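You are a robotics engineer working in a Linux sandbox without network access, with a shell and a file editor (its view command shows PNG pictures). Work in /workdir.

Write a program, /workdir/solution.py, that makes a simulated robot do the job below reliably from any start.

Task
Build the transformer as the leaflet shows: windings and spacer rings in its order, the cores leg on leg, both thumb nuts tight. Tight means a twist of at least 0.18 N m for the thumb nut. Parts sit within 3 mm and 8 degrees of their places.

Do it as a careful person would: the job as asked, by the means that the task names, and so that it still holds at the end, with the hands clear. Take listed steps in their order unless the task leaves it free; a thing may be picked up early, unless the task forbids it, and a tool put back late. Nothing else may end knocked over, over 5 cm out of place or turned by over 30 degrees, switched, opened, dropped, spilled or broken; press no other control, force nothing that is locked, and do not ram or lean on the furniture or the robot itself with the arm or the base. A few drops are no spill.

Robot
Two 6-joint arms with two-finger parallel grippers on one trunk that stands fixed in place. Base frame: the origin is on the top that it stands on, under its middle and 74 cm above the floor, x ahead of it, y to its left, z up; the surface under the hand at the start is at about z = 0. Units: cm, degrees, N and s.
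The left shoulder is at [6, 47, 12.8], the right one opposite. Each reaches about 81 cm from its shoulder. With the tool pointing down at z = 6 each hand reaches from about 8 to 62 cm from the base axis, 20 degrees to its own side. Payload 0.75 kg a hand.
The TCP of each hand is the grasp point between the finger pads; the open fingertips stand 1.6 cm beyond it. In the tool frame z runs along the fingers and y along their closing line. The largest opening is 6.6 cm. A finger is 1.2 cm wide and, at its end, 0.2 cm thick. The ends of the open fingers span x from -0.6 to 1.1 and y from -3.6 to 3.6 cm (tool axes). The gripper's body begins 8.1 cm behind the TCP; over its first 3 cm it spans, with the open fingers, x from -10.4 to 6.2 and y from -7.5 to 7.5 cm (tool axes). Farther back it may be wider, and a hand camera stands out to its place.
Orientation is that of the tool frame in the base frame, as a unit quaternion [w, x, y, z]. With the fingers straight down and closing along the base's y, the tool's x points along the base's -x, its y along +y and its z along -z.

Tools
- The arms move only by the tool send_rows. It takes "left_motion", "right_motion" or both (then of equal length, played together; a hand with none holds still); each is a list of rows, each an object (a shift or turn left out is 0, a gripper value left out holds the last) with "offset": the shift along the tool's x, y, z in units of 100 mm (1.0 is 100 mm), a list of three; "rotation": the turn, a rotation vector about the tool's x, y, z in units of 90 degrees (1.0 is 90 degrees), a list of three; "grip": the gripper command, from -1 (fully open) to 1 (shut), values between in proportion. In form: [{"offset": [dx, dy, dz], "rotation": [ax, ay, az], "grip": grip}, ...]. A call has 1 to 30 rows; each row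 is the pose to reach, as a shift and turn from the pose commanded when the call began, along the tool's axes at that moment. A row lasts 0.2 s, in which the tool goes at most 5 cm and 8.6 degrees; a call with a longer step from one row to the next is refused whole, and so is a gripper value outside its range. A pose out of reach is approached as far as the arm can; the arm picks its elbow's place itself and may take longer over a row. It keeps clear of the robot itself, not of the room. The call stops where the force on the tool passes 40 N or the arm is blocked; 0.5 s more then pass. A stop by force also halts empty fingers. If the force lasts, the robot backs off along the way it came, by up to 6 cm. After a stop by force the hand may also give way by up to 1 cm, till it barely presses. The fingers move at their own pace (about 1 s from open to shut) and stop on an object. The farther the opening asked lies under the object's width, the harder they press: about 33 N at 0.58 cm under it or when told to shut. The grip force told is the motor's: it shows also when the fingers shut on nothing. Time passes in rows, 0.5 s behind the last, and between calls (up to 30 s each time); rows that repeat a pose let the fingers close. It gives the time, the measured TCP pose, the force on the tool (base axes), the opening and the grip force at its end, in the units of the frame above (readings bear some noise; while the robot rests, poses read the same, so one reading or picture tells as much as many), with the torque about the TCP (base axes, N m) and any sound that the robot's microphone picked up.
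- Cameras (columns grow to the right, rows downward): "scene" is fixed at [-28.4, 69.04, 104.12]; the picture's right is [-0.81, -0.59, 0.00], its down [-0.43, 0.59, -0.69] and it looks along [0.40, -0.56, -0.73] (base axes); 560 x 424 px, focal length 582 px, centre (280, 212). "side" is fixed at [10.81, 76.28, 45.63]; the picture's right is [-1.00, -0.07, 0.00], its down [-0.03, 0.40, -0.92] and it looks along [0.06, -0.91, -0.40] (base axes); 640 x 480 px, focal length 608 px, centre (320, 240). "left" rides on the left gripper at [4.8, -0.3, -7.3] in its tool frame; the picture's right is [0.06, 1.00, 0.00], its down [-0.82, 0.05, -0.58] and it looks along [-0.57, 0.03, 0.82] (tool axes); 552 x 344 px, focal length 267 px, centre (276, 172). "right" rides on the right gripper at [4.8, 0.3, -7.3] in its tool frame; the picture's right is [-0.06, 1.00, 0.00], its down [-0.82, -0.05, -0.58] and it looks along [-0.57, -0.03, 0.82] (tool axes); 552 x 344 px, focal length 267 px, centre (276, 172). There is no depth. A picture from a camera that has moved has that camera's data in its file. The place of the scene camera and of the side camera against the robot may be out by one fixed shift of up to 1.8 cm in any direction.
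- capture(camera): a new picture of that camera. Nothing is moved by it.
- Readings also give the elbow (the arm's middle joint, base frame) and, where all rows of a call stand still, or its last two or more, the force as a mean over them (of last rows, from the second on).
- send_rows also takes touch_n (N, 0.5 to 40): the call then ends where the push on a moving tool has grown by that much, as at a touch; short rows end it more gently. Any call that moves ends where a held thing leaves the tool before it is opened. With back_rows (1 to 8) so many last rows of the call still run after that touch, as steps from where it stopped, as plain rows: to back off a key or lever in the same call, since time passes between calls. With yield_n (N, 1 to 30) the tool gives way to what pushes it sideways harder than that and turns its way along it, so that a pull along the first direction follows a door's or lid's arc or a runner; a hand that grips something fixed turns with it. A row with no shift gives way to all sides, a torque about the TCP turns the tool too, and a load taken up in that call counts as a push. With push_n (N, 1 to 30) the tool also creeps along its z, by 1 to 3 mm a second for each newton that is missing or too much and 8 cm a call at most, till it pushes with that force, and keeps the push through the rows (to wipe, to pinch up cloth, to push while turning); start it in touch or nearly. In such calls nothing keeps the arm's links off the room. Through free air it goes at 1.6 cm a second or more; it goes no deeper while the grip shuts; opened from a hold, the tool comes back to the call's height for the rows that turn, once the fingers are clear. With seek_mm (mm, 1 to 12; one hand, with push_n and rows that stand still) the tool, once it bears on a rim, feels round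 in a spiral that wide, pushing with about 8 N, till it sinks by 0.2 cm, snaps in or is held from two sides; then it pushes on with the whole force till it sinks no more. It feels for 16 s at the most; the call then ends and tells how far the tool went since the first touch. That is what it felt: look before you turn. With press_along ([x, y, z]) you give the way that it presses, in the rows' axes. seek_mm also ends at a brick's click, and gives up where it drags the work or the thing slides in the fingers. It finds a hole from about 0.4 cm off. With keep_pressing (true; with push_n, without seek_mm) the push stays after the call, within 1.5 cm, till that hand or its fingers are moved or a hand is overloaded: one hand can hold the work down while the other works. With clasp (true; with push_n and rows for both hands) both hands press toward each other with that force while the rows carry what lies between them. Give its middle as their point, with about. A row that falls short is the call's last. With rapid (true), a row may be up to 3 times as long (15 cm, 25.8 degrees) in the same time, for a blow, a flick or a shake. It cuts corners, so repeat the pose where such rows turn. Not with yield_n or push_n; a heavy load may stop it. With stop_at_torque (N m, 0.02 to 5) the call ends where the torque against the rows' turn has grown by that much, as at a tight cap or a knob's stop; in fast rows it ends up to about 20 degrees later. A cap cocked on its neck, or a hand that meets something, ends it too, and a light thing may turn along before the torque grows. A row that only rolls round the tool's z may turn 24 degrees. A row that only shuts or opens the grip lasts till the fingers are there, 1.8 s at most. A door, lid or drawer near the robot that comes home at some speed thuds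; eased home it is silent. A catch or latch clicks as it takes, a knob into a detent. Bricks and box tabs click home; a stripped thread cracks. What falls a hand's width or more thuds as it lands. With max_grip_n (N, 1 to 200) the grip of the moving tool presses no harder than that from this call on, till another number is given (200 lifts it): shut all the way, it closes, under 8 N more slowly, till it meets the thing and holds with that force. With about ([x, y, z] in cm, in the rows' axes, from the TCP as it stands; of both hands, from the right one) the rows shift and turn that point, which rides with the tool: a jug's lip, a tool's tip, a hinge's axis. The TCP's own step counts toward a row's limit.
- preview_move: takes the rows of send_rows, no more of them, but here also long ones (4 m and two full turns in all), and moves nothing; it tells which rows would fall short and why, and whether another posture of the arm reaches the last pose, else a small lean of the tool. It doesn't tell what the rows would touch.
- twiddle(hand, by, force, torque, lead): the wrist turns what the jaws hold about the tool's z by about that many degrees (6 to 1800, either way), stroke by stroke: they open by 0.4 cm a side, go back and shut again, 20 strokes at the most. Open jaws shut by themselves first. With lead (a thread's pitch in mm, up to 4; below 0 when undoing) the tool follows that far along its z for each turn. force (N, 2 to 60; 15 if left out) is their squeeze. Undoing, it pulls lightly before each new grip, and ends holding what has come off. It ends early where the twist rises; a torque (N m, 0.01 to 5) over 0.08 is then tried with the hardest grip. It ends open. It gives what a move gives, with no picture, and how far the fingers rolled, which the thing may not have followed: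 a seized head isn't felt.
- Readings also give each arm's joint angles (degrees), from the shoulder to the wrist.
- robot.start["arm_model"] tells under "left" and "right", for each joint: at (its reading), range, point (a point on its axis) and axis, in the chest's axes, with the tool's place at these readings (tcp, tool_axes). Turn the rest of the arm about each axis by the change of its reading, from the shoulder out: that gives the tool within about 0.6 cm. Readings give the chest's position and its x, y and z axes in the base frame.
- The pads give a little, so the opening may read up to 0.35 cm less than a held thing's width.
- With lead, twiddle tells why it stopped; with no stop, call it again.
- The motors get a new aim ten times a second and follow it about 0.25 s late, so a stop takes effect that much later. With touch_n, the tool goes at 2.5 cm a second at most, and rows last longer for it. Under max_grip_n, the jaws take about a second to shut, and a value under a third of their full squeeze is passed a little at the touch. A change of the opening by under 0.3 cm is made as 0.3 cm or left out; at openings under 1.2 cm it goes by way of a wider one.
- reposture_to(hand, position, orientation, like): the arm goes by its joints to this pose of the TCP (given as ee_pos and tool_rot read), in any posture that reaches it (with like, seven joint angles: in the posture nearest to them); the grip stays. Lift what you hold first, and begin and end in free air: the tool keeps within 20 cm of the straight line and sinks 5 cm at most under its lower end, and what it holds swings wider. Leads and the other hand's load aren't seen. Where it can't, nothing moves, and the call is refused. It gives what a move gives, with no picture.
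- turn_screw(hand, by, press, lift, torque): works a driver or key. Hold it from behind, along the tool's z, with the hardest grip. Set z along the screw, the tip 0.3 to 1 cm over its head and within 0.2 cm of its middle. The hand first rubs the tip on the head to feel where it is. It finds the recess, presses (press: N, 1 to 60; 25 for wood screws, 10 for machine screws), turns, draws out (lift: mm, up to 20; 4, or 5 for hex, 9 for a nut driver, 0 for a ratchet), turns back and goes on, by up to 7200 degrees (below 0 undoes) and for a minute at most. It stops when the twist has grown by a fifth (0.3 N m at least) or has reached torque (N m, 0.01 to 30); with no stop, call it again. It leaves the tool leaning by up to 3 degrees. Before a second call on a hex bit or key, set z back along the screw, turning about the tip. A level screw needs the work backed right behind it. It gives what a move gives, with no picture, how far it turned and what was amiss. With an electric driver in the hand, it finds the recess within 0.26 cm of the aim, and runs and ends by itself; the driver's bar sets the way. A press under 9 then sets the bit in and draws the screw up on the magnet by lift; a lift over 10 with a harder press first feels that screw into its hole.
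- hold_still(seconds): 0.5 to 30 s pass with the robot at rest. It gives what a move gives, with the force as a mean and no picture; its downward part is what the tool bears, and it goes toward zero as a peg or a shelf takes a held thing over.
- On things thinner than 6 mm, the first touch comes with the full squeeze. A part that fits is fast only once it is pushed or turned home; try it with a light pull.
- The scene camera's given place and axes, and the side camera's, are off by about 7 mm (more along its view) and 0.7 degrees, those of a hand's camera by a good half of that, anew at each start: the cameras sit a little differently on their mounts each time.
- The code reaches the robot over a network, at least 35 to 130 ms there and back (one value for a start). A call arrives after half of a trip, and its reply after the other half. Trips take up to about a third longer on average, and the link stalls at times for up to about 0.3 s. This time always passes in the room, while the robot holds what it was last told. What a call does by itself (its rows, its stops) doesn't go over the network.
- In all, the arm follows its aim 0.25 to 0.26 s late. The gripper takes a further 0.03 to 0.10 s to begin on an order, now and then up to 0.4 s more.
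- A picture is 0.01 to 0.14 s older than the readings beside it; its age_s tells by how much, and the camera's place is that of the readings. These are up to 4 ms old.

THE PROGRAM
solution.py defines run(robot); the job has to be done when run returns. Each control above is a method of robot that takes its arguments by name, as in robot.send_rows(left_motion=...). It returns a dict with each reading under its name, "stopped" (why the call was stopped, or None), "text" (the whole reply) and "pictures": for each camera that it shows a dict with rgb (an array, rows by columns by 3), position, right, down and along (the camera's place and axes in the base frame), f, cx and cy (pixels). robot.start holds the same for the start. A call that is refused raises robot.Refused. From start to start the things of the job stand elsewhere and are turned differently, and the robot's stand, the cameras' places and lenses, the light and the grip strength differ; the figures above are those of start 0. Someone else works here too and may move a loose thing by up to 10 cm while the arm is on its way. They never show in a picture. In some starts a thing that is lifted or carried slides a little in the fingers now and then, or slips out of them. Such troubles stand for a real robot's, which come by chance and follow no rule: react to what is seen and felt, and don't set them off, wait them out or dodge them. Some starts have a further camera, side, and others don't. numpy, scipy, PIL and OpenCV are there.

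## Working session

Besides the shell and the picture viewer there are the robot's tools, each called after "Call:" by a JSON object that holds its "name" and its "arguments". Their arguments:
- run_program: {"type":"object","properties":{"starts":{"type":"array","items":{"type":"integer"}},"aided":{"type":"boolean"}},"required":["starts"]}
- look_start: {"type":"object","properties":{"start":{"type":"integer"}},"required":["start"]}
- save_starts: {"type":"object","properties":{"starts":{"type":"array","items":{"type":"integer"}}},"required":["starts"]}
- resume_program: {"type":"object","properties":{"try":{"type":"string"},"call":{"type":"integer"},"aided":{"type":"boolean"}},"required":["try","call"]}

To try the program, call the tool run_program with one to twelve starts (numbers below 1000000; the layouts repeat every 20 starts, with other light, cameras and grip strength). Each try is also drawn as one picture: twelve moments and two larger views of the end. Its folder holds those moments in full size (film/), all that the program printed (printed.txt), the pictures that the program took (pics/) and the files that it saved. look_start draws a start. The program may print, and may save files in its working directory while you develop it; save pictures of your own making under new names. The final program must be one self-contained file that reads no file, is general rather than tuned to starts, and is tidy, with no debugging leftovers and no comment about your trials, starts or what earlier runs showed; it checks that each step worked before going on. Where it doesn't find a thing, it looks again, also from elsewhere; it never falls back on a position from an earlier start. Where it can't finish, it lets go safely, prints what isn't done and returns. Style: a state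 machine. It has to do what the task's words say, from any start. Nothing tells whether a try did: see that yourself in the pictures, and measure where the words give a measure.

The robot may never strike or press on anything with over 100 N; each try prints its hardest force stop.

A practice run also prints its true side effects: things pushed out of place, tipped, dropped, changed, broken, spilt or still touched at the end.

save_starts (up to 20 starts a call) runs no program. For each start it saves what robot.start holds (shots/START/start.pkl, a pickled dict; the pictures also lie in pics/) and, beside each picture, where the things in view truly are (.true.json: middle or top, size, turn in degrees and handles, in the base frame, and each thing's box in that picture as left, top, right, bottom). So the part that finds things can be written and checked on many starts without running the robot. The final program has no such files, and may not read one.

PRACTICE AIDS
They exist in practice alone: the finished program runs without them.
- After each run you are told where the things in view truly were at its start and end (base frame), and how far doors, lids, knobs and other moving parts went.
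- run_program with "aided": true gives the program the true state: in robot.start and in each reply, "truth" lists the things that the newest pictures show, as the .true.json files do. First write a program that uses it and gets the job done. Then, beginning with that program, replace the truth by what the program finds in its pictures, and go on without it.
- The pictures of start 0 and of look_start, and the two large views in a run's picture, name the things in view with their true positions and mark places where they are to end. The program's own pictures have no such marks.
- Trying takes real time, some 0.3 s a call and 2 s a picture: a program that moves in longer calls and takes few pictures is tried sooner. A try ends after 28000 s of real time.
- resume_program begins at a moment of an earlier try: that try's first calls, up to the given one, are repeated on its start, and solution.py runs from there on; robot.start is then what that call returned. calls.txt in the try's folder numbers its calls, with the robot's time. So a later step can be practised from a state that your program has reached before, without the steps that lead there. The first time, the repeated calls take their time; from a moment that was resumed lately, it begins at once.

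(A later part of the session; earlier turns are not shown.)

```bash
cd /workdir && cat src/e_calib.py src/f_find.py src/g_bench.py src/g_lost.py
```

```text
# ---------------------------------------------------------------- calibration

class Calibration:
    """Finds the arms' errors from pictures of things that stand level and still.

    For each arm: six joint offsets, four joints' sag, and how the camera's mount is
    shifted along the fingers and tilted about their tips.
    """

    SPREAD = np.r_[np.array([1.0, 1.2, 1.2, 4.0, 2.5, 3.5, 0.06, 0.06, 0.08, 0.08]) * DEG, 0.15, 0.35 * DEG, 0.35 * DEG]

    def __init__(self, arms):
        self.arms, self.marks, self.sightings = arms, [], []

    def new_mark(self, place):
        self.marks.append(place)
        return len(self.marks) - 1

    def add(self, sighting, mark):
        """Books a sighting, trusting it no more than the arm's readings and the shape's sizes deserve."""
        view = sighting.view
        fit = alike(sighting.shape, sighting.fit, inv(view.camera) @ self.marks[mark])
        ray = -inv(fit.pose)[:3, 3]
        size, tilt = (0.002, 0.1) if sighting.shape is BASE else (0.02, 3.0)
        modes = [np.r_[size * ray, 0, 0, 0]]
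        for axis in np.eye(3):
            modes += [np.r_[0.04 * axis, 0, 0, 0], np.r_[np.cross(axis, ray), axis] * 0.08 * DEG,
                      np.r_[0, 0, 0, axis] * tilt * DEG]
        noise = np.array(modes).T @ np.array(modes)
        information = fit.information @ np.linalg.inv(np.eye(6) + noise @ fit.information)
        self.sightings.append((view.arm, view.q, fit.pose, information, mark))

    def solve(self, rounds, tolerance=12.0):
        each = len(self.SPREAD)
        first_mark = each * len(self.arms)
        for _ in range(rounds):
            prior = np.r_[np.tile(self.SPREAD, len(self.arms)) ** -2, np.full(3 * len(self.marks), 1e-2)]
            H = np.diag(prior)
            b = -prior * np.r_[np.concatenate([arm.errors for arm in self.arms]), np.zeros(3 * len(self.marks))]
            for arm, q, seen, information, mark in self.sightings:
                place, tool = self.marks[mark], arm.true_pose(q)
                error = untwist(inv(tool @ arm.mount @ seen) @ place)
                joints = arm.chain.jacobian(q + arm.correction(q), place[:3, 3])
                lever = place[:3, 3] - apply(tool, TIPS)
                mount = [np.r_[tool[:3, 2], 0, 0, 0]] + [np.r_[np.cross(axis, lever), axis] for axis in tool[:3, :2].T]
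                motions = np.column_stack([joints, (joints * arm.chain.weights(q))[:, 1:5], *mount])
                J = np.c_[-np.kron(np.eye(2), place[:3, :3].T) @ motions, np.eye(6)[:, [0, 1, 5]]]
                weight = information / (1 + error @ information @ error / tolerance)
                index = np.r_[each * self.arms.index(arm) + np.arange(each), first_mark + 3 * mark + np.arange(3)]
                H[np.ix_(index, index)] += J.T @ weight @ J
                b[index] -= J.T @ weight @ error
            change = np.linalg.solve(H, b)
            for k, arm in enumerate(self.arms):
                arm.errors = arm.errors + change[each * k:each * (k + 1)]
            for k, (x, y, yaw) in enumerate(change[first_mark:].reshape(-1, 3)):
                self.marks[k] = self.marks[k] @ pose(rot_z(yaw), (x, y, 0))


# ---------------------------------------------------------------- finding things on the bench

CELL = 0.2
BENCH_X, BENCH_Y = np.arange(-12, 68, CELL), np.arange(-66, 56, CELL)
GRID = np.stack(np.meshgrid(BENCH_X, BENCH_Y, indexing='ij'), -1)
Sighting = collections.namedtuple('Sighting', 'score shape view fit')


def from_above(view, image, z):
    """An image laid onto the bench's grid at height z, and where that is seen well."""
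    camera = view.camera
    lens = np.array([[view.f, 0, view.centre[0]], [0, view.f, view.centre[1]], [0, 0, 1]])
    corner = np.array([BENCH_X[0], BENCH_Y[0], z]) - camera[:3, 3]
    warp = lens @ camera[:3, :3].T @ np.c_[[0, CELL, 0], [CELL, 0, 0], corner]
    top, seen = [cv2.warpPerspective(a, warp, GRID.shape[1::-1], flags=cv2.WARP_INVERSE_MAP | cv2.INTER_LINEAR)
                 for a in (image, 1 - view.hidden)]
    steep = (BENCH_X[:, None] - camera[0, 3]) ** 2 + (BENCH_Y - camera[1, 3]) ** 2 < (1.3 * corner[2]) ** 2
    return top, (seen > 0) & steep


def stencil(inside, around, yaw):
    """A filter on the bench's grid: the mean inside a thing less the mean around it."""
    x, y = np.mgrid[-38:39, -38:39] * CELL
    x, y = np.abs(x * math.cos(yaw) + y * math.sin(yaw)), np.abs(y * math.cos(yaw) - x * math.sin(yaw))
    inner, outer = inside(x, y), around(x, y)
    return (inner / inner.sum() - outer / outer.sum()).astype(np.float32)


def peaks(view, likeness, z, inside, around, yaws, least):
    """Places where a picture is more alike inside a stencil than around it, best first."""
    top, seen = from_above(view, likeness, z)
    if not seen.any():
        return []
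    j, i, columns, rows = cv2.boundingRect(seen.astype(np.uint8))
    window = np.s_[i:i + rows, j:j + columns]
    top = (top * seen)[window]
    scores = [cv2.filter2D(top, -1, stencil(inside, around, yaw), borderType=cv2.BORDER_CONSTANT) for yaw in yaws]
    best, turn = np.max(scores, axis=0), np.argmax(scores, axis=0)
    found = np.argwhere((best > least) & (best == cv2.dilate(best, np.ones((15, 15), np.uint8))))
    return sorted([(best[a, b], pose(rot_z(yaws[turn[a, b]]), (*GRID[window][a, b], 0))) for a, b in found],
                  key=lambda peak: -peak[0])


def within(x, y, length, width):
    return (x < length) & (y < width)


def base_guesses(view):
    """The base gives itself away by the thin dark frame of its pocket."""
    light = np.log(view.image.mean(2) + 10)
    grooves = np.clip(cv2.morphologyEx(light, cv2.MORPH_BLACKHAT, np.ones((11, 11), np.uint8)), 0, 0.8) / 0.8
    return peaks(view, grooves, 1.05, lambda x, y: within(x, y, 3.5, 1.6) & ~within(x, y, 3.0, 1.1),
                 lambda x, y: within(x, y, 2.5, 0.7) | within(x, y, 4.8, 3.0) & ~within(x, y, 4.0, 2.1),
                 np.arange(0, 180, 7.5) * DEG, 0.25)


def sight_base(view, guess):
    """Fits the base in a picture whose camera may still be some degrees off."""
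    start = view.slide(BASE, [inv(view.camera) @ guess], 8)[0]
    fits = [view.fit(BASE, start @ pose(rot_y(a * DEG) @ rot_x(b * DEG)), info(1, 1, 2, 5, 5, 6), reaches=(8, 5, 3, 2, 2))
            for a, b in ((0, 0), (4, 0), (-4, 0), (0, 4), (0, -4))]
    fit = max(fits, key=lambda f: f.support)
    return Sighting(fit.support * min(1.0, fit.amount / 120), BASE, view, fit)


def find_base(views):
    """All good sightings of the base in these pictures, best first."""
    guesses = sorted([(score, view, guess) for view in views for score, guess in base_guesses(view)],
                     key=lambda item: -item[0])
    found = sorted([sight_base(view, guess) for _, view, guess in guesses[:10]], key=lambda s: -s.score)
    return [s for s in found if s.score > 0.87 and apart(seen_at(s), seen_at(found[0])) < 9]


def sight_assembly(view, body, guesses, reach, others):
    """Fits the base and what is built on it, sliding it by up to reach pixels from the best guess."""
    starts = view.slide(body, [inv(view.camera) @ T for T in guesses], reach, others)[:3]
    if reach > 30:
        starts = view.slide(body, [T @ pose(rot_z(turn * DEG)) for T in starts for turn in (0, -5, 5)], 15, others)[:3]
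    fits = [view.fit(body, T, info(0.5, 0.5, 0.3, 0.4, 0.4, 3), others, (5, 3, 2.5, 2)) for T in starts]
    fit = max(fits, key=lambda f: f.support)
    return Sighting(fit.support * min(1.0, fit.amount / 50), body, view, fit)


def seen_at(sighting):
    return sighting.view.camera @ sighting.fit.pose


def levelled(T, z=0.0):
    return pose(rot_z(yaw_of(T)), (T[0, 3], T[1, 3], z))


def alike(shape, fit, T):
    """The same fit, turned about the shape's own axis as near to T as its symmetry allows."""
    turn = yaw_of(inv(fit.pose) @ T)
    spin = rot_z(turn if shape.is_round else turn - wrap(turn, math.pi))
    return fit._replace(pose=fit.pose @ pose(spin), information=in_axes(fit.information, spin))


def bench_colour(views):
    middle = (GRID[..., 0] > 12) & (GRID[..., 0] < 40) & (np.abs(GRID[..., 1]) < 28)
    tops = [from_above(view, view.image, 0) for view in views]
    return np.median(np.vstack([top[seen & middle] for top, seen in tops]), axis=0)


def judge(view, shape, fit, others=()):
    """Scores a fit by its edges, the colours within and around it, and how much of it is in sight."""
    mask = view.covered(shape, fit.pose, others)
    core = grown(mask, -1) if grown(mask, -1).sum() > 0.3 * mask.sum() else mask
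    band = grown(mask, 5) - grown(mask, 2)
    for other, at in others:
        band = band * (1 - view.covered(other, at) * (other.colour in (shape.colour, None)))
    colour = view.mean(shape.colour, core)
    contrast = ramp(1 - view.mean(shape.colour, band) / (colour + 0.01), 0.1, 0.65)
    if shape.colour == 'dark':
        contrast = max(contrast, ramp(view.mean('light', band) - view.mean('light', core), 0.15, 0.6))
    sight = view.shows(view.project(apply(fit.pose, shape.points))).mean()
    return Sighting(float(fit.support * ramp(colour, 0.1, 0.55) * contrast * ramp(sight, 0.2, 0.85)), shape, view, fit)


def sight_part(view, shape, guess, turn, reach, others=()):
    """Fits a part that lies as guess says, but for a shift and a turn about the upright of up to turn degrees."""
    eye = inv(view.camera)
    scale = view.f / max((eye @ guess)[2, 3], 5)
    count = 0 if shape.is_round and lean(guess) < 0.1 else math.ceil(turn * DEG * shape.length * scale / 4)
    starts = [eye @ turned(guess, rot_z(k * turn * DEG / max(count, 1)), shape.middle) for k in range(-count, count + 1)]
    spread = in_axes(info(1, 1, 0.25, 0.6, 0.6, 10) if lean(guess) < 0.1 else info(1, 1, 0.25, 2, 2, 6), guess[:3, :3])
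    fits = [view.fit(shape, T, spread, others, (5, 3, 2, 2) if scale > 12 else (4, 2.5, 2))
            for T in view.slide(shape, starts, round(reach * scale), others)[:2]]
    return max([judge(view, shape, fit, others) for fit in fits], key=lambda s: s.score)


def part_sightings(view, shape, z, may_hold):
    """Everything in a picture that looks like this part, standing at height z in a place that may hold it."""
    wall = shape.width - (shape.bore or -1)
    yaws = [0.0] if shape.is_round else np.arange(0, 180, 60 / shape.length) * DEG
    guesses = peaks(view, view.colours[shape.colour], z + 0.6 * shape.height,
                    lambda x, y: (shape.outside(x, y) < 0) & (shape.outside(x, y) > -wall),
                    lambda x, y: (np.abs(shape.outside(x, y) - 0.9) < 0.5) | (shape.outside(x, y) < -wall - 0.4),
                    yaws, 0.2)
    guesses = [at_height(guess, z) for _, guess in guesses if may_hold(shape, at_height(guess, z))]
    found = [sight_part(view, shape, guess, 10 if shape is BAR else 40, 1.2) for guess in guesses[:6]]
    return [s for s in found if s.score > 0.35]


# ---------------------------------------------------------------- what stands where

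class Thing:
    """A loose part. On the ribbed rest, the x of its place runs along the ribs."""

    def __init__(self, shape, place, view=None):
        self.shape, self.on_rest, self.inspected = shape, False, False
        if shape.reversible and place[2, 2] < 0:
            place = place @ shape.over
        if lean(place) < 6 * DEG:
            self.on_rest = abs(place[2, 3] - REST_TOP) < 0.4 and shape.bore == SPACER.bore and view is not None
            yaw = rib_direction(view, place[:3, 3]) if self.on_rest else yaw_of(place)
            place = pose(rot_z(yaw) @ (np.eye(3) if place[2, 2] > 0 else DOWN), place[:3, 3])
        elif shape.is_round:
            place = place @ pose(rot_z(math.atan2(place[2, 1], place[2, 0])))
        gap = shape.lowest(place) - REST_TOP * self.on_rest
        self.place = shifted(place, -UP * gap * (gap < 0.4))

    @property
    def middle(self):
        return apply(self.place, self.shape.middle)

    def take_as(self, shape):
        """One core is the other one turned over."""
        if shape in CORES and self.shape in CORES and shape is not self.shape:
            self.shape, self.place = shape, self.place @ shape.over


def standing(sighting):
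    """The thing in a sighting that stands upright on the bench or on the rest."""
    seen = seen_at(sighting)
    z = REST_TOP if seen[2, 3] > REST_TOP / 2 and sighting.shape in (RED, SPACER) else 0.0
    return Thing(sighting.shape, levelled(shifted(seen, along_sight(sighting.view, seen[:3, 3], z) - seen[:3, 3]), z), sighting.view)


def along_sight(view, point, z):
    """The point at height z that lies on the line of sight to another."""
    ray = point - view.camera[:3, 3]
    return point + ray * (z - point[2]) / ray[2]


def rib_direction(view, middle):
    x, y = np.mgrid[-4.5:4.5:0.1, -4.5:4.5:0.1]
    pixels = view.project(apply(inv(view.camera), np.dstack([x, y, 0 * x]) + middle))
    along_x, along_y = np.gradient(cv2.GaussianBlur(np.log(sample(view.image, pixels).mean(2) + 10), (0, 0), 1))
    used = (grown(view.shows(pixels), -3) > 0) & (np.abs(np.hypot(x, y) - 3.6) < 0.9)
    slope = (along_x + 1j * along_y)[used]
    return np.angle(np.sum(slope ** 2 / (np.abs(slope) + 0.02))) / 2 + math.pi / 2


def candidates(views, shape, bench):
    """Sightings of a part, gathered by place."""
    z = REST_TOP if shape in (RED, SPACER) else 0.0
    found, groups = [s for view in views for s in part_sightings(view, shape, z, bench.may_hold)], []
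    for sighting in sorted(found, key=lambda s: -s.score):
        near = [group for group in groups if apart(seen_at(group[0]), seen_at(sighting)) < 2.5]
        if near:
            near[0].append(sighting)
        else:
            groups.append([sighting])
    return groups


def merit(group):
    return 0.8 * group[0].score + 0.2 * (group[1].score if len(group) > 1 else 0.4)


def take_stock(views, wanted, taken, bench):
    """Gives each wanted part the place that suits it best, away from the places already taken."""
    groups = [group for shape in set(wanted) for group in candidates(views, shape, bench)
              if merit(group) > 0.4 and all(apart(seen_at(group[0]), place) > 2.5 for place in taken)]
    cores = [[group for group in groups if group[0].shape is shape] for shape in CORES]
    pairs = [pair for pair in itertools.product(*cores) if apart(seen_at(pair[0][0]), seen_at(pair[1][0])) > 2.5]
    best_pair = list(max(pairs, key=lambda pair: merit(pair[0]) + merit(pair[1]), default=()))
    chosen, wanted = [], list(wanted)
    for group in best_pair + sorted(groups, key=merit, reverse=True):
        if group[0].shape in wanted and all(apart(seen_at(group[0]), seen_at(other[0])) > 2.5 for other in chosen):
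            wanted.remove(group[0].shape)
            chosen.append(group)
    return chosen


def cells(points):
    index = np.rint((points[..., :2] - GRID[0, 0]) / CELL).astype(int)
    index = np.clip(index, 0, np.array(GRID.shape[:2]) - 1)
    return index[..., 0], index[..., 1]


def distances(place):
    return np.hypot(GRID[..., 0] - place[0], GRID[..., 1] - place[1])


def footprint(shape, place):
    """How far each cell of the grid lies outside a shape."""
    local = (GRID - place[:2, 3]) @ place[:2, :2]
    return shape.outside(local[..., 0], local[..., 1])


def top_of(shape, place):
    """The cells of the grid around a shape, and the height of its top there."""
    corners = apply(place, [(x, y, z) for x in (-shape.length, shape.length) for y in (-shape.width, shape.width)
                            for z in (0, shape.height)])
    window = tuple(slice(index.min(), index.max() + 1) for index in cells(corners))
    eye = pose(DOWN, place[:3, 3] * (1, 1, 0) + UP * 1000)
    rays = apply(inv(eye), np.dstack([GRID[window], 0 * GRID[window][..., 0]]).reshape(-1, 3)) / 1000
    return window, np.maximum(1000 - shape.cast(inv(eye) @ place, rays)[0], 0).reshape(GRID[window].shape[:2])


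class Bench:
    """A height map of everything that the hands have to keep clear of."""

    LEAFLET_SLOPE, CLUTTER, WALL = 2.9, 6.0, 60.0
    MAST = [((0, 0), 3.3, 10.0), ((-1, 0), 2.3, WALL), ((-5, 0), 3.0, WALL)]

    def __init__(self, views):
        bare = np.zeros(GRID.shape[:2], bool)
        for view in views:
            top, seen = from_above(view, view.colours['bench'], 0)
            bare |= seen & (cv2.blur(top, (3, 3)) > 0.5)
        _, labels, sizes, _ = cv2.connectedComponentsWithStats(grown(grown(bare, -2), 2))
        self.floor = labels == 1 + sizes[1:, cv2.CC_STAT_AREA].argmax()
        self.rest = self.over_base = self.over_studs = np.zeros_like(bare)
        self.base = self.heights = self.tight = self.near = self.loose = None

    @property
    def foot(self):
        """Where the bare bench ends ahead, for each y. The leaflets lean back from there."""
        return BENCH_X[-1 - self.floor[::-1].argmax(0)] - np.where(self.floor.any(0), 0.5, 99)

    def may_hold(self, shape, place):
        """A part lies amid bare bench, or on the rest that does."""
        on_rest, circle = place[2, 3] > 0, np.linspace(0, 2 * math.pi, 40, endpoint=False)
        around = [np.c_[np.cos(circle) * (shape.length + gap), np.sin(circle) * (shape.width + gap), 0 * circle]
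                  for gap in ((3, 4.5) if on_rest else (1.5, 2.5))]
        bare = self.floor[cells(apply(place, np.vstack(around)))].mean()
        return bare > (0.2 if on_rest else 0.62) and place[0, 3] < self.foot[cells(place[:3, 3])[1]]

    def credit(self, shape, place):
        """How likely a pose is for a stray part: borne by something, and on or amid bench that was bare at first."""
        at = cells(apply(place, shape.points))
        bare = (self.floor | self.rest & (GRID[..., 0] < self.foot))[at].mean()
        bearer = STUD_TOP if self.over_base[at].any() else REST_TOP * self.rest[at].any()
        return (max(ramp(bare, 0.0, 0.6), 0.8 if self.may_hold(shape, levelled(place)) else 0.3)
                * max(ramp(shape.lowest(place) - bearer, 1.3, 0.5), 0.3))

    def account_for(self, base, things):
        """What the base and the parts cover is bench too, once they are gone."""
        self.floor |= footprint(BASE, base) < 1.5
        for thing in things:
            self.floor |= (footprint(thing.shape, thing.place) < 1.5) & (thing.place[2, 2] == 1)
        self.rest = np.any([distances(t.place[:2, 3]) < 13 for t in things if t.on_rest] + [self.rest], axis=0)

    def raise_map(self, base, scene, shoulders):
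        heights = np.where(self.floor, 0.0, np.where(self.rest, 0.5, self.CLUTTER))
        heights = np.where(GRID[..., 0] > self.foot, self.LEAFLET_SLOPE * (GRID[..., 0] - self.foot), heights)
        heights[~self.floor & ((GRID[..., 0] > 58) | (np.abs(GRID[..., 1]) > 54) & (GRID[..., 0] > 18))] = self.WALL
        for place, radius, height in self.MAST + [(shoulder, 8, 18.0) for shoulder in shoulders]:
            heights = np.maximum(heights, (distances(place) < radius) * height)
        for shape, place in scene:
            window, top = top_of(shape, place)
            heights[window] = np.maximum(heights[window], top)
        self.base, self.over_base, self.heights = base, footprint(BASE, base) < 0.8, heights.astype(np.float32)
        self.over_studs = np.any([distances(apply(base, (x, 0, 0))) < 1.3 for x in (-STUD_X, STUD_X)], axis=0)
        self.tight, self.near, self.loose = [
            cv2.dilate(self.heights, cv2.getStructuringElement(cv2.MORPH_ELLIPSE, (n, n))) for n in (5, 11, 15)]

    def risk(self, points):
        """0 where points keep well clear, up to 1 where they come close, and infinite where they touch."""
        at, z = cells(points), np.maximum(points[:, 2], 0.55)
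        if (z < self.tight[at]).any():
            return math.inf
        return float((z < self.loose[at]).any()) / 2 + float(((z < self.loose[at] + 1.5) & (self.loose[at] > 3)).any()) / 2


# ---------------------------------------------------------------- finding a part that has fallen

Location = collections.namedtuple('Location', 'score place sighting')
CAMERA_SLOP = np.linalg.inv(info(0.08, 0.08, 0.08, 0.5, 0.5, 0.5))


def heaps(views, shape, bench, scene):
    """Spots where the pictures agree on the part's colour and nothing known has it, with their strength."""
    size, layers, levels = min(shape.width, 1.4) / CELL, [], (0.9, 2.5, 4.5, 6.5, 9)
    possible = grown(bench.floor | bench.rest, 8) > 0
    likenesses = [view.colours[shape.colour] * (1 - grown(np.any(
        [view.hidden] + [view.covered(other, at) for other, at in view.among(scene)
                         if other.colour == shape.colour and apart(view.camera @ at, bench.base) > 6], axis=0), 3))
                  for view in views]
    for z in levels:
        tops = [from_above(view, likeness.astype(np.float32), z) for view, likeness in zip(views, likenesses)]
        mean = (sum(top * seen for top, seen in tops) / (sum(seen for _, seen in tops) + 0.3)).astype(np.float32)
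        blob = cv2.GaussianBlur(mean, (0, 0), size) - cv2.GaussianBlur(mean, (0, 0), 2.5 * size)
        layers.append(blob * possible * ((bench.loose > z - 1.8) & bench.over_base | (z < 2)))
    best, level = np.max(layers, axis=0), np.argmax(layers, axis=0)
    found = np.argwhere((best > 0.03) & (best == cv2.dilate(best, np.ones((21, 21), np.uint8))))
    return [(best[a, b], np.r_[GRID[a, b], levels[level[a, b]]]) for a, b in found]


@functools.lru_cache(None)
def orientations(shape):
    """The ways in which a part may have come to lie."""
    if shape.is_round:
        return [rot_z(yaw) @ rot_y(tilt) for tilt in np.arange(0, 91 if shape.reversible else 181, 15) * DEG
                for yaw in np.linspace(0, 2 * math.pi, 1 + round(22 * math.sin(tilt)), endpoint=False)]
    faces = [np.eye(3), rot_x(90 * DEG)] + [DOWN, rot_y(90 * DEG)] * (shape is not BAR)
    leans = [np.eye(3)] + [turn(side * 22 * DEG) for turn in (rot_x, rot_y) for side in (-1, 1)]
    return [rot_z(yaw) @ tilt @ face for face in faces for tilt in leans
            for yaw in np.arange(0, 360 if face is faces[1] and shape is not BAR else 180, 40 / shape.length) * DEG]


def fit_to_all(views, shape, place, scene):
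    """Fits one pose of a part to pictures from several sides."""
    others, size = [view.among(scene) for view in views], 1 / shape.length
    for shift, turn, reaches in ((1.0, 25 * size, (4, 2.5, 2)), (0.3, 12 * size, (3, 2)), (0.1, 3 * size, (2.5, 2))):
        starts = [inv(view.camera) @ place for view in views]
        if shift > 0.2:
            starts = [view.slide(shape, [T], math.ceil(shift * view.f / max(T[2, 3], 8)), near)[0]
                      for view, T, near in zip(views, starts, others)]
        fits = [view.fit(shape, T, info(*[shift] * 3, *[turn] * 3), near, reaches)
                for view, T, near in zip(views, starts, others)]
        weights = [fit.support ** 4 * fit.information @ np.linalg.inv(np.eye(6) + CAMERA_SLOP @ fit.information)
                   for fit in fits]
        pull = sum(W @ untwist(inv(place) @ view.camera @ fit.pose) for W, view, fit in zip(weights, views, fits))
        place = place @ twist(np.linalg.solve(sum(weights) + info(2, 2, 2, 30, 30, 30), pull))
    sightings = [judge(view, shape, fit, near) for view, fit, near in zip(views, fits, others)]
    amounts = np.array([fit.amount for fit in fits])
    score = (amounts / (amounts.sum() + 1e-9)) @ [s.score for s in sightings] * ramp(amounts.sum(), 10, 50)
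    return Location(score * ramp(shape.lowest(place), -1.5, -0.4), place, max(sightings, key=lambda s: s.score))


def around(middle, shape, scene):
    """What of a scene is near enough to hide some of a part."""
    return [(other, place) for other, place in scene if flat(place[:3, 3] - middle) < other.length + shape.length + 4]


def locate(views, shape, middle, scene):
    """The pose of a part whose middle is near this point, in whatever way it lies."""
    scene = around(middle, shape, scene)
    ball = middle + shape.length * np.vstack([np.eye(3), -np.eye(3)])
    shown = [(view.shows(view.project(apply(inv(view.camera), ball))).mean() - 0.01 * flat(view.camera[:3, 3] - middle), view)
             for view in views]
    views = [view for share, view in sorted(shown, key=lambda item: -item[0])[:4] if share > 0.3]
    guesses = []
    for view in views[:2]:
        eye, others = inv(view.camera), view.among(scene)
        starts = [eye @ pose(R, middle - R @ shape.middle) for R in orientations(shape)]
        starts = view.slide(shape, starts, math.ceil(max(1.3, 0.6 * shape.length) * view.f / apply(eye, middle)[2]))
        fits = [view.fit(shape, T, info(1, 1, 1, 12, 12, 12), others, (4, 2.5, 2)) for T in starts[:12]]
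        sightings = sorted([judge(view, shape, fit, others) for fit in fits], key=lambda s: -s.score)
        guesses += [seen_at(s) for k, s in enumerate(sightings) if s.score > 0.12 and
                    not any(same_way(shape, s.fit.pose, better.fit.pose) for better in sightings[:k])][:4]
    twins = [apply(place, other.middle) for other, place in scene if other.colour == shape.colour]
    found = [fit_to_all(views, shape, guess, scene) for guess in guesses]
    return max([location for location in found
                if all(np.linalg.norm(apply(location.place, shape.middle) - twin) > 1 for twin in twins)],
               key=lambda location: location.score, default=Location(0, None, None))


def same_way(shape, A, B, by=8 * DEG):
    """Whether two poses of a part have the same look, but for their places."""
    R = A[:3, :3].T @ B[:3, :3]
    return ((abs(R[2, 2]) if shape.reversible else R[2, 2]) > math.cos(by)
            and (shape.is_round or abs(R[0, 0]) > math.cos(by)))
```

```bash
cd /workdir && cat src/h_plan.py src/z_dev.py
```

```text
# ---------------------------------------------------------------- planning grasps

LOOK_BACK = 6.0
# How wide a part is in the fingers, how far over its foot their tips take it and may come once it is
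# seated, how high its foot is over the bench where it first meets its guide, and from how many degrees
# it falls back on its foot.
Hold = collections.namedtuple('Hold', 'width tip lowest entry topple')
HOLDS = {LOWER_CORE: Hold(2.16, 1.5, 0.5, POCKET_TOP, 20), FORMER: Hold(2.72, 2.6, FLANGE, 3.76, 25),
         COPPER: Hold(4.2, 0.35, 0, 6.0, 50), TAPED: Hold(4.2, 0.25, 0, 6.0, 50), RED: Hold(4.2, 0.1, 0, 6.0, 50),
         SPACER: Hold(4.2, -0.15, 0, 6.0, 50), UPPER_CORE: Hold(2.19, 2.38, 2.1, 5.88, 12),
         BAR: Hold(1.96, 0.25, 0, STUD_TOP, 12), NUT: Hold(2.5, 0.4, 0, STUD_TOP, 12),
         POCKET: Hold(3.04, 0.08, 0, STUD_TOP, 0)}
GENTLE = (0, -10, 10, -20, 20, -30, 30)
STEEP = tuple(side * pitch for pitch in (38, 45, 52, 60, 75, 90, 105, 128, 135, 142) for side in (-1, 1)) + (180,)
# Turn takes the thing's frame to one in which it looks the same, and hold is the tool in that frame.
Grip = collections.namedtuple('Grip', 'cost arm turn hold width opening')
Plan = collections.namedtuple('Plan', 'cost grip landing direct')
NO_PLAN = Plan(math.inf, None, None, False)


def cheapest(options, default=NO_PLAN):
    return min([default, *options], key=lambda option: option.cost)


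def seats():
    """Where the foot of each part of the leaflet belongs, in the base's frame."""
    heights = [PLATE_TOP, PLATE_TOP + YOKE, PLATE_TOP + YOKE + FLANGE]
    for shape in LEAFLET_ORDER[2:6]:
        heights.append(heights[-1] + shape.height)
    heights += [PLATE_TOP + LOWER_CORE.height, PILLAR_TOP]
    return ([pose(p=(0, 0, z)) for z in heights]
            + [pose(p=(x, 0, PILLAR_TOP + BAR.height)) for x in (-STUD_X, STUD_X)])


@functools.lru_cache(None)
def grasp(shape, pitch, lengthwise=False):
    """The tool in the frame of a part, pitched by so many degrees; the fingers close along the part's y or x."""
    T = hand_pose((0, 0, 0), lengthwise * math.pi / 2, pitch * DEG)
    pad = (0.0 if shape is NUT and not pitch else TIP_X, 0, TIP_Z - 0.3)
    return shifted(T, (shape.middle if lengthwise else UP * (HOLDS[shape].tip + 0.3)) - T[:3, :3] @ pad)


def pitch_of(hold):
    return math.atan2(hold[2, 0], -hold[2, 2])


@functools.lru_cache(None)
def hand_points(opening):
    """Points on the gripper's skin, in the tool's frame."""
    points = []
    for back in (0, 0.7, 1.5, 2.5, 3.7, 5, 6.5, 8, 9.7):
        xs = np.linspace(-0.15 - 0.36 * back, 0.85 + 0.22 * back, 2 + int(back / 2))
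        ys = [side * (opening / 2 + out) for side in (-1, 1) for out in (0, 0.2 + 0.42 * back)]
        points += itertools.product(xs, ys, [TIP_Z - back])
    points += itertools.product(np.linspace(-10.4, 6.2, 17), np.linspace(-7.5, 7.5, 16), [-8.1])
    points += itertools.product(np.linspace(-10.4, 6.2, 9), np.linspace(-7.5, 7.5, 8), [-11.1])
    points += itertools.product((3.5, 5, 6.5), (-2, -1, 0, 1, 2), [-6.8])
    points += itertools.product((-6, 0, 6), (-5, 0, 5), [-16, -22])
    return np.array(points)


def tip_height(tool):
    """The height of the fingertips' lowest corner."""
    return apply(tool, [(-0.15, 0, TIP_Z), (0.85, 0, TIP_Z)])[:, 2].min()


def body_points(shape):
    box = np.array(list(itertools.product(np.linspace(-1, 1, 9) * shape.length, np.linspace(-1, 1, 5) * shape.width,
                                          (0, shape.height))))
    return box[shape.outside(box[:, 0], box[:, 1]) < 0.3]


def turns_of(thing):
    """The turns of a thing's frame that leave it looking the same, and the ribs of the rest clear of the fingers."""
    shape = thing.shape
    spins = (0, -12, 12, -24, 24, 180, 168, 192, 156, 204) if thing.on_rest else range(0, 360, 15 if shape.is_round else 180)
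    overs = [np.eye(4)] + [shape.over] * (shape.reversible and lean(thing.place) > 45 * DEG)
    return [over @ pose(rot_z(spin * DEG)) for over in overs for spin in spins]


def strain(arm, poses):
    """0 where the arm takes all these poses with ease, up to 1 near its limits, and infinite beyond."""
    if not all(arm.reaches(T, elbow=18 * DEG) for T in poses):
        return math.inf
    return float(not all(arm.reaches(T, elbow=35 * DEG, margin=18 * DEG) for T in poses))


def backed(T, by):
    return T @ pose(p=(0, 0, -by))


def reach_cost(bench, arm, T, opening):
    """Cost of bringing the open fingers to a pose near the bench, and of looking at it from farther back."""
    cost = strain(arm, [T, backed(T, LOOK_BACK)])
    if cost < math.inf:
        points = apply(T, hand_points(opening))
        if points[hand_points(opening)[:, 2] < -6.5, 2].min() < 0.9 or points[:, 2].min() < -0.1:
            return math.inf
        cost += 2 * bench.risk(points) + bench.risk(apply(backed(T, LOOK_BACK), hand_points(6.6)))
        cost += 0.05 * abs(arm.joints_for(T)[5])
    return cost


def grips(bench, arms, thing, pitches):
    """The best way to take a thing for each hand and each pitch."""
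    shape, found = thing.shape, []
    support = -math.inf if thing.on_rest else shape.lowest(thing.place)
    ways = [False] + [True] * (shape in CORES and tilt_of(thing.place) > 25 * DEG)
    turns = [(turn, thing.place @ turn) for turn in turns_of(thing)]
    for pitch, lengthwise in itertools.product(pitches, ways):
        width, options = 2 * shape.length if lengthwise else HOLDS[shape].width, []
        for turn, place in turns:
            T = place @ grasp(shape, pitch, lengthwise)
            rise = max(0.0, support + 0.08 + 0.2 * math.sin(lean(T)) - tip_height(T))
            if tilt_of(T) < 130 * DEG or abs(T[2, 1]) > 0.45 or rise > 0.62:
                continue
            T = shifted(T, UP * rise)
            toll = 4 * abs(T[2, 1]) + rise + (lean(T) / (32 * DEG)) ** 2 + abs(wrap(yaw_of(turn), math.pi)) * thing.on_rest
            for arm in arms:
                for play, extra in ((2.2, 0), (1.0, 1.2)):
                    opening = min(6.6, round(width + play, 1))
                    options.append(Grip(toll + extra + reach_cost(bench, arm, T, opening), arm, turn, inv(place) @ T, width, opening))
                    if options[-1].cost < toll + 1.2:
                        break
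        found += [cheapest([grip for grip in options if grip.arm is arm]) for arm in arms]
    return sorted([grip for grip in found if grip.cost < math.inf], key=lambda grip: grip.cost)


def landing_cost(bench, arm, hold, landing, entry):
    """Cost of lowering a part from the height entry to the pose landing on the base."""
    cost = strain(arm, [landing @ hold, at_height(landing, entry + 1) @ hold])
    if cost < math.inf:
        points = apply(landing @ hold, hand_points(6.6))
        wrist = points[hand_points(6.6)[:, 2] < -6.5]
        cost += 2 * bench.risk(points[~bench.over_base[cells(points)]]) + 0.05 * abs(arm.joints_for(landing @ hold)[5])
        cost += 3 * (bench.over_studs[cells(wrist)] & (wrist[:, 2] < STUD_TOP + 0.5)).any()
    return cost


def direct_plan(bench, shape, options, seat):
    """The best of these grips for taking a part straight to its seat."""
    skews = range(-90, 90, 15) if shape is NUT else (0, -20, 20, -35, 35) if shape.is_round else (0,)
    landings = [(abs(skew) / 25 * (shape is not NUT), seat @ pose(rot_z((half + skew) * DEG)))
                for skew in skews for half in (0, 180)]
    best = NO_PLAN
    for grip in options:
        cost = grip.cost + (pitch_of(grip.hold) / (20 * DEG)) ** 2
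        if cost < best.cost and grip.width == HOLDS[shape].width and tilt_of(grip.hold) > (177 if shape is NUT else 148) * DEG:
            best = cheapest([Plan(cost + toll + landing_cost(bench, grip.arm, grip.hold, T, HOLDS[shape].entry), grip, T, True)
                             for toll, T in landings], best)
    return best


def quarters(shape, place):
    """How many quarter turns a part is from standing upright."""
    return round((lean(place) if shape.reversible else tilt_of(place)) / (90 * DEG))


def onward_cost(bench, arms, thing, seat):
    """What it costs to go on from where a thing lies: to its seat, or else by a quarter turn towards upright."""
    turns = quarters(thing.shape, thing.place)
    if not turns:
        return direct_plan(bench, thing.shape, grips(bench, arms, thing, (0,) if thing.shape is NUT else GENTLE), seat).cost
    pitches = [side * (90 * turns - pitch) for pitch in (45, 38) for side in (-1, 1)]
    return 8 * turns + cheapest(grips(bench, arms, thing, pitches)).cost


def lies(shape, grip):
    """How a part can be turned about the closing line when it is let go, how it then comes to rest, and the cost."""
    falls = [(fall, 0, fall / 15) for fall in (0, 6, 12, 20, 35, 50) if fall <= HOLDS[shape].topple]
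    if shape.is_round or grip.width > HOLDS[shape].width:
        side = 100 if shape is FORMER else 90
        falls += [(side, side, 0), (side + 7, side, 0.5), (180, 180, 0)]
    return [(way * lie * DEG, way * rest * DEG, cost) for lie, rest, cost in falls for way in (1, -1)[:1 + (lie % 180 > 0)]]


def relay_plan(bench, arms, thing, options, seat):
    """A way to put a thing down on bare bench, upright or nearer to it, from where it can be taken on."""
    shape, best = thing.shape, NO_PLAN
    room = cv2.distanceTransform((bench.heights == 0).astype(np.uint8), cv2.DIST_L2, 5) * CELL
    spots = GRID[::15, ::15][room[::15, ::15] > shape.length + 2.8]
    spots = sorted(spots, key=lambda p: flat(p - (22, 0)) + 0.3 * flat(p - seat[:2, 3]) + 0.2 * flat(p - thing.place[:2, 3]))
    moves = [(grip.cost + cost + (pitch / 32) ** 2, grip, lie, rest) for grip in options for lie, rest, cost in lies(shape, grip)
             for pitch in [wrap(lie + pitch_of(grip.hold)) / DEG] if -48 < pitch < 41]
    moves.sort(key=lambda move: move[0] + 8 * abs(move[3]) / (90 * DEG))

    def lying(spot, yaw, lie, grip):
        place = pose(rot_z(yaw) @ rot_y(lie) @ rot_z(yaw_of(grip.hold)).T)
        return shifted(place, np.r_[spot - apply(place, shape.middle)[:2], -shape.lowest(place)])

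    for rank, spot in enumerate(spots[:60]):
        onward, toll = {}, 2 + 0.05 * rank
        for (cost, grip, lie, rest), yaw in itertools.product(moves[:8], np.arange(0, 360, 45) * DEG):
            if cost + toll + 8 * abs(rest) / (90 * DEG) < best.cost - 0.3:
                landing, moved = lying(spot, yaw, lie, grip), Thing(shape, lying(spot, yaw, rest, grip))
                T = landing @ grip.hold
                cost += toll + reach_cost(bench, grip.arm, shifted(T, UP * max(0.0, 0.1 - tip_height(T))), grip.opening)
                if cost < best.cost:
                    key = tuple(moved.place[:3, 2 * shape.is_round:3].round(1).flat)
                    if key not in onward:
                        onward[key] = onward_cost(bench, arms, moved, seat)
                    best = cheapest([Plan(cost + onward[key], grip, landing, False)], best)
    return best


def best_plan(bench, arms, thing, seat):
    upright = tilt_of(thing.place) < 5 * DEG
    options = grips(bench, arms, thing, GENTLE if upright else GENTLE + STEEP)
    plan = direct_plan(bench, thing.shape, options, seat)
    if plan.cost < 3.5:
        return plan
    if upright:
        options += grips(bench, arms, thing, STEEP[:4])
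    return cheapest([relay_plan(bench, arms, thing, options, seat)], plan)


def reach_studs(arms, base, elbow):
    tops = [hand_pose(apply(base, (x, 0, STUD_TOP + 3.2))) for x in (-STUD_X, STUD_X)]
    return all(any(arm.reaches(T, elbow=elbow * DEG) for arm in arms) for T in tops)


def slide_plan(bench, arms, base, leeway):
    """A way to slide the base by its pocket, at most leeway far, till an upright hand reaches both studs."""
    options = []
    for length, angle in itertools.product(np.arange(leeway, 0.9, -0.8), np.arange(0, 360, 15) * DEG):
        moved = shifted(base, (length * math.cos(angle), length * math.sin(angle), 0))
        swept = (footprint(BASE, moved) < 0.4) & ~bench.over_base
        if reach_studs(arms, moved, 22) and bench.floor[swept].all():
            cramped = sum(not reach_studs(arms, moved, elbow) for elbow in (27, 32, 37))
            options.append((cramped + 0.3 * length + 0.1 * np.count_nonzero(bench.heights[swept]), moved))
    if not options:
        return NO_PLAN
    moved, width = min(options, key=lambda option: option[0])[1], HOLDS[POCKET].width
    return cheapest(Plan((pitch / 17) ** 2 + sum(landing_cost(bench, arm, hold, T @ turn, STUD_TOP) for T in (base, moved)),
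                         Grip(0, arm, turn, hold, width, width + 2.2), moved, False)
                    for arm, pitch, half in itertools.product(arms, GENTLE[:5], (0, math.pi))
                    for turn, hold in [(pose(rot_z(half), UP * PLATE_TOP), grasp(POCKET, pitch))])


# ---------------------------------------------------------------- planning ways

HIGH, LOW, HEADROOM = 10.8, 3.2, 1.3


def leaned(arm, T):
    """T, leaning as little as will bring it within reach."""
    outward = T[:3, 3] - arm.chain.shoulder
    axis = np.cross(outward, UP) / flat(outward)
    for angle in (0, 2, 4, 6, 9, 13, 20, 28, -8, -16):
        U = pose(rot(axis * angle * DEG) @ T[:3, :3], T[:3, 3])
        if arm.reaches(U, elbow=20 * DEG):
            return U
    return T


def cleared(bench, T, points, floor):
    """T at the least height at which these points of the tool are above floor and well over everything.

    What is too tall for that may be passed closely; whether it is, is told too.
    """
    points, far = apply(T, points), points[:, 2] < -3
    at = cells(points)
    tops = np.where(far, bench.loose[at], bench.near[at])
    tall = tops > points[:, 2] - points[:, 2].min() + HIGH
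    return shifted(T, UP * (np.maximum(np.where(tall, bench.tight[at], tops) + HEADROOM, floor) - points[:, 2]).max()), tall.any()


def way(bench, arm, goal, points, floor):
    """Poses that lead up, across and down to goal, with these points of the tool clear of everything.

    The way keeps as near to the height floor as it can, and goes round what is tall where that is short.
    """
    start, side, options = arm.tool, arm.chain.sign, []
    hubs = [hand_pose((x, side * y, 0), yaw) for x, y in ((24, 20), (28, 30), (22, 8)) for yaw in (yaw_of(start), yaw_of(goal))]
    hubs += [shifted(goal, rot_z(yaw_of(goal)) @ (0, aside, 0)) for aside in (-7.5, 7.5)]
    hubs += [shifted(end, (6, 0, 0)) for end in (start, goal) if flat(end[:3, 3]) < 16]
    for corners in [(start, goal)] + [(start, hub, goal) for hub in hubs]:
        legs = [[a] + arm.line(a, b, 1.8, 6 * DEG) for a, b in zip(corners, corners[1:])]
        path, close = zip(*[cleared(bench, T, points, floor) for leg in legs for T in leg])
        along = np.cumsum([0] + [apart(A, B) + 0.3 for A, B in zip(path, path[1:])])
        heights = np.array([T[2, 3] for T in path])
        if heights.max() > max(start[2, 3], goal[2, 3], floor + 14) + 3:
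            continue
        slopes = [start[2, 3] - along, goal[2, 3] - (along[-1] - along)]
        slopes += [z - 1.5 * np.maximum(np.abs(along - at) - 2.2, 0) for at, z in zip(along, heights)]
        path = [leaned(arm, at_height(T, z)) for T, z in zip(path, np.max(slopes, axis=0))]
        unfit = sum(not arm.chain.allows(arm.joints_for(T), elbow=15 * DEG, margin=3 * DEG) for T in path[2:])
        lows = np.array([apply(T, points)[:, 2].min() for T in path])
        options.append((np.diff(along) @ (2 + lows[1:] - floor) + 60 * sum(close) + 500 * unfit, unfit, path))
    if min(options, key=lambda option: option[0], default=(0, math.inf))[1] > 3:
        raise Trouble('no clear way for the %s hand' % arm.side)
    return min(options, key=lambda option: option[0])[2]


def facing(camera, target, yaw=0.0):
    """The tool pose that puts the camera at one place, with the other in the part of its picture that is free."""
    direction = np.subtract(target, camera) / np.linalg.norm(np.subtract(target, camera))
    axis = np.cross(-UP, direction)
    tilt = rot(axis / (np.linalg.norm(axis) + 1e-9) * math.acos(-direction[2]))
    R = tilt @ hand_pose((0, 0, 0), yaw, 13 * DEG)[:3, :3]
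    return pose(R, camera - R @ (4.8, 0, -7.3))


def outlooks(bench, arm, target, manners, height):
    """Tool poses that show target: each turned, drawn back and aside, and aimed beyond it as its manner says."""
    outward = (target - arm.chain.shoulder) * (1, 1, 0) / flat(target - arm.chain.shoulder)
    places = np.array(list(itertools.product(np.arange(-20, 44, 4), np.arange(-12, 13, 4), np.arange(height, 29, 3))))
    for turn, back, aside, beyond in manners:
        for at in sorted(places, key=lambda at: np.abs(at - (back, aside, height)) @ (1, 1.1, 1))[:150]:
            T = facing(target + at @ [-outward, np.cross(UP, outward), UP], target + outward * beyond,
                       math.atan2(outward[1], outward[0]) + turn * DEG)
            if strain(arm, [T]) == 0 and bench.risk(apply(shifted(T, -2 * UP), hand_points(6.6))) == 0:
                yield T
                break


def parking(arm):
    return hand_pose((34, 40 * arm.chain.sign, 26))


import pickle, time, os, glob
np.set_printoptions(precision=2, suppress=True, linewidth=200)
CALLS = [0]
def say(*a):
    with open('log.txt', 'a') as f: print(*a, file=f)
def log_move(arm, reply, cut, astray):
    odd = [l for l in reply['text'].split('\n') if not l.startswith(('left_', 'right_', 'clock', 'chest', 'stopped')) and 'joints allow' not in l]
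    if odd: say('   ?', odd)
    if cut or astray: say('   !', arm.side, 'astray' if astray else '', reply['stopped'], [l for l in reply['text'].split('\n') if 'reach' in l or 'leant' in l])
def log_play(arm, start, path, command, heading, learn):
    with open('plays.pkl', 'ab') as f: pickle.dump((CALLS[0], arm.side, start, np.array(path), command, heading, learn, arm.q, arm.leads(arm.q), arm.width, arm.reply[arm.side + '_force']), f)
def draw(v,items,scale=3,crop=True,gamma=.7):
    im=cv2.resize(((v.rgb[:,:,::-1]/255.)**gamma*255).astype(np.uint8),None,fx=scale,fy=scale,interpolation=cv2.INTER_CUBIC);A=[]
    for k,(sh,T,*o) in enumerate(items):
        E=v.edges(sh,T,o[0] if o else ())
        for p in E.pixels: cv2.circle(im,tuple(np.rint(((p+.5)*scale-.5)*16).astype(int)),int(5*scale),[(0,255,0),(255,0,255),(255,255,0)][k%3],-1,cv2.LINE_AA,4)
        A.append(E.pixels)
    A=np.vstack(A) if A else []
    if crop and len(A):
        a=np.maximum((A.min(0)-12)*scale,0).astype(int);b=((A.max(0)+12)*scale).astype(int);im=im[a[1]:b[1],a[0]:b[0]]
    return im
class Pk(pickle.Pickler):
    def persistent_id(self, o):
        if isinstance(o, Counted): return 'robot'
        if isinstance(o, (type, Shape)):
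            return next((k for k, v in globals().items() if v is o), None)
        if isinstance(o, View) and self.lean:
            for k in ('colours', 'grain'): o.__dict__.pop(k, None)
    lean = True
def dump(o, f):
    with open(f, 'wb') as h: Pk(h).dump(o)
def load(f, robot=None):
    class Un(pickle.Unpickler):
        def persistent_load(self, k): return robot if k == 'robot' else globals()[k]
    return Un(open(f, 'rb')).load()
class Counted:
    def __init__(self, robot): self._r = robot; self.start = robot.start; self.Refused = robot.Refused
    def __getattr__(self, k):
        f = getattr(self._r, k)
        def g(**a):
            CALLS[0] += 1
            r = f(**a)
            if 'truth' in r and k == 'capture': TRUTH[:] = r['truth']
            return r
        return g
TRUTH = []
NOTES = [0]
def note(label, view, items):
    t0 = time.process_time(); NOTES[0] += 1; os.makedirs('n', exist_ok=True)
    v = copy.copy(view); v.image = None
    dump((v, items, list(TRUTH)), 'n/%03d_%s.pkl' % (NOTES[0], label))
def note_all(label, views, shape, place, scene):
    NOTES[0] += 1; os.makedirs('n', exist_ok=True); V = [copy.copy(v) for v in views]
    for v in V: v.image = None
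    dump((V, shape, place, scene, list(TRUTH)), 'n/%03d_%s.all' % (NOTES[0], label))
def snapshot(job, state):
    say('[%d] %s' % (CALLS[0], state.__name__))
    os.makedirs('s', exist_ok=True)
    if state.__name__ not in ('calibrate', 'stock', 'choose', 'recover', 'search', 'approach'): return
    if state.__name__ in ('calibrate', 'stock'): dump((job, state.__name__), 's/%d.pkl' % CALLS[0])
    else:
        j = copy.copy(job); j.views = []
        if job.bench is not None:
            j.bench = copy.copy(job.bench); j.bench.heights = j.bench.tight = j.bench.loose = j.bench.near = None
        dump((j, state.__name__), 's/%d_%s.pkl' % (CALLS[0], state.__name__))
RESUME = None
def resumed(robot, job, state):
    robot = Counted(robot)
    if RESUME:
        job, name = load(RESUME, robot); CALLS[0] = int(os.path.basename(RESUME).split('_')[0].split('.')[0])
        if job.bench is not None: job.map_without(job.thing if job.held is not None else None)
        return job, getattr(job, name)
    job = Job(robot)
    return job, job.survey
```

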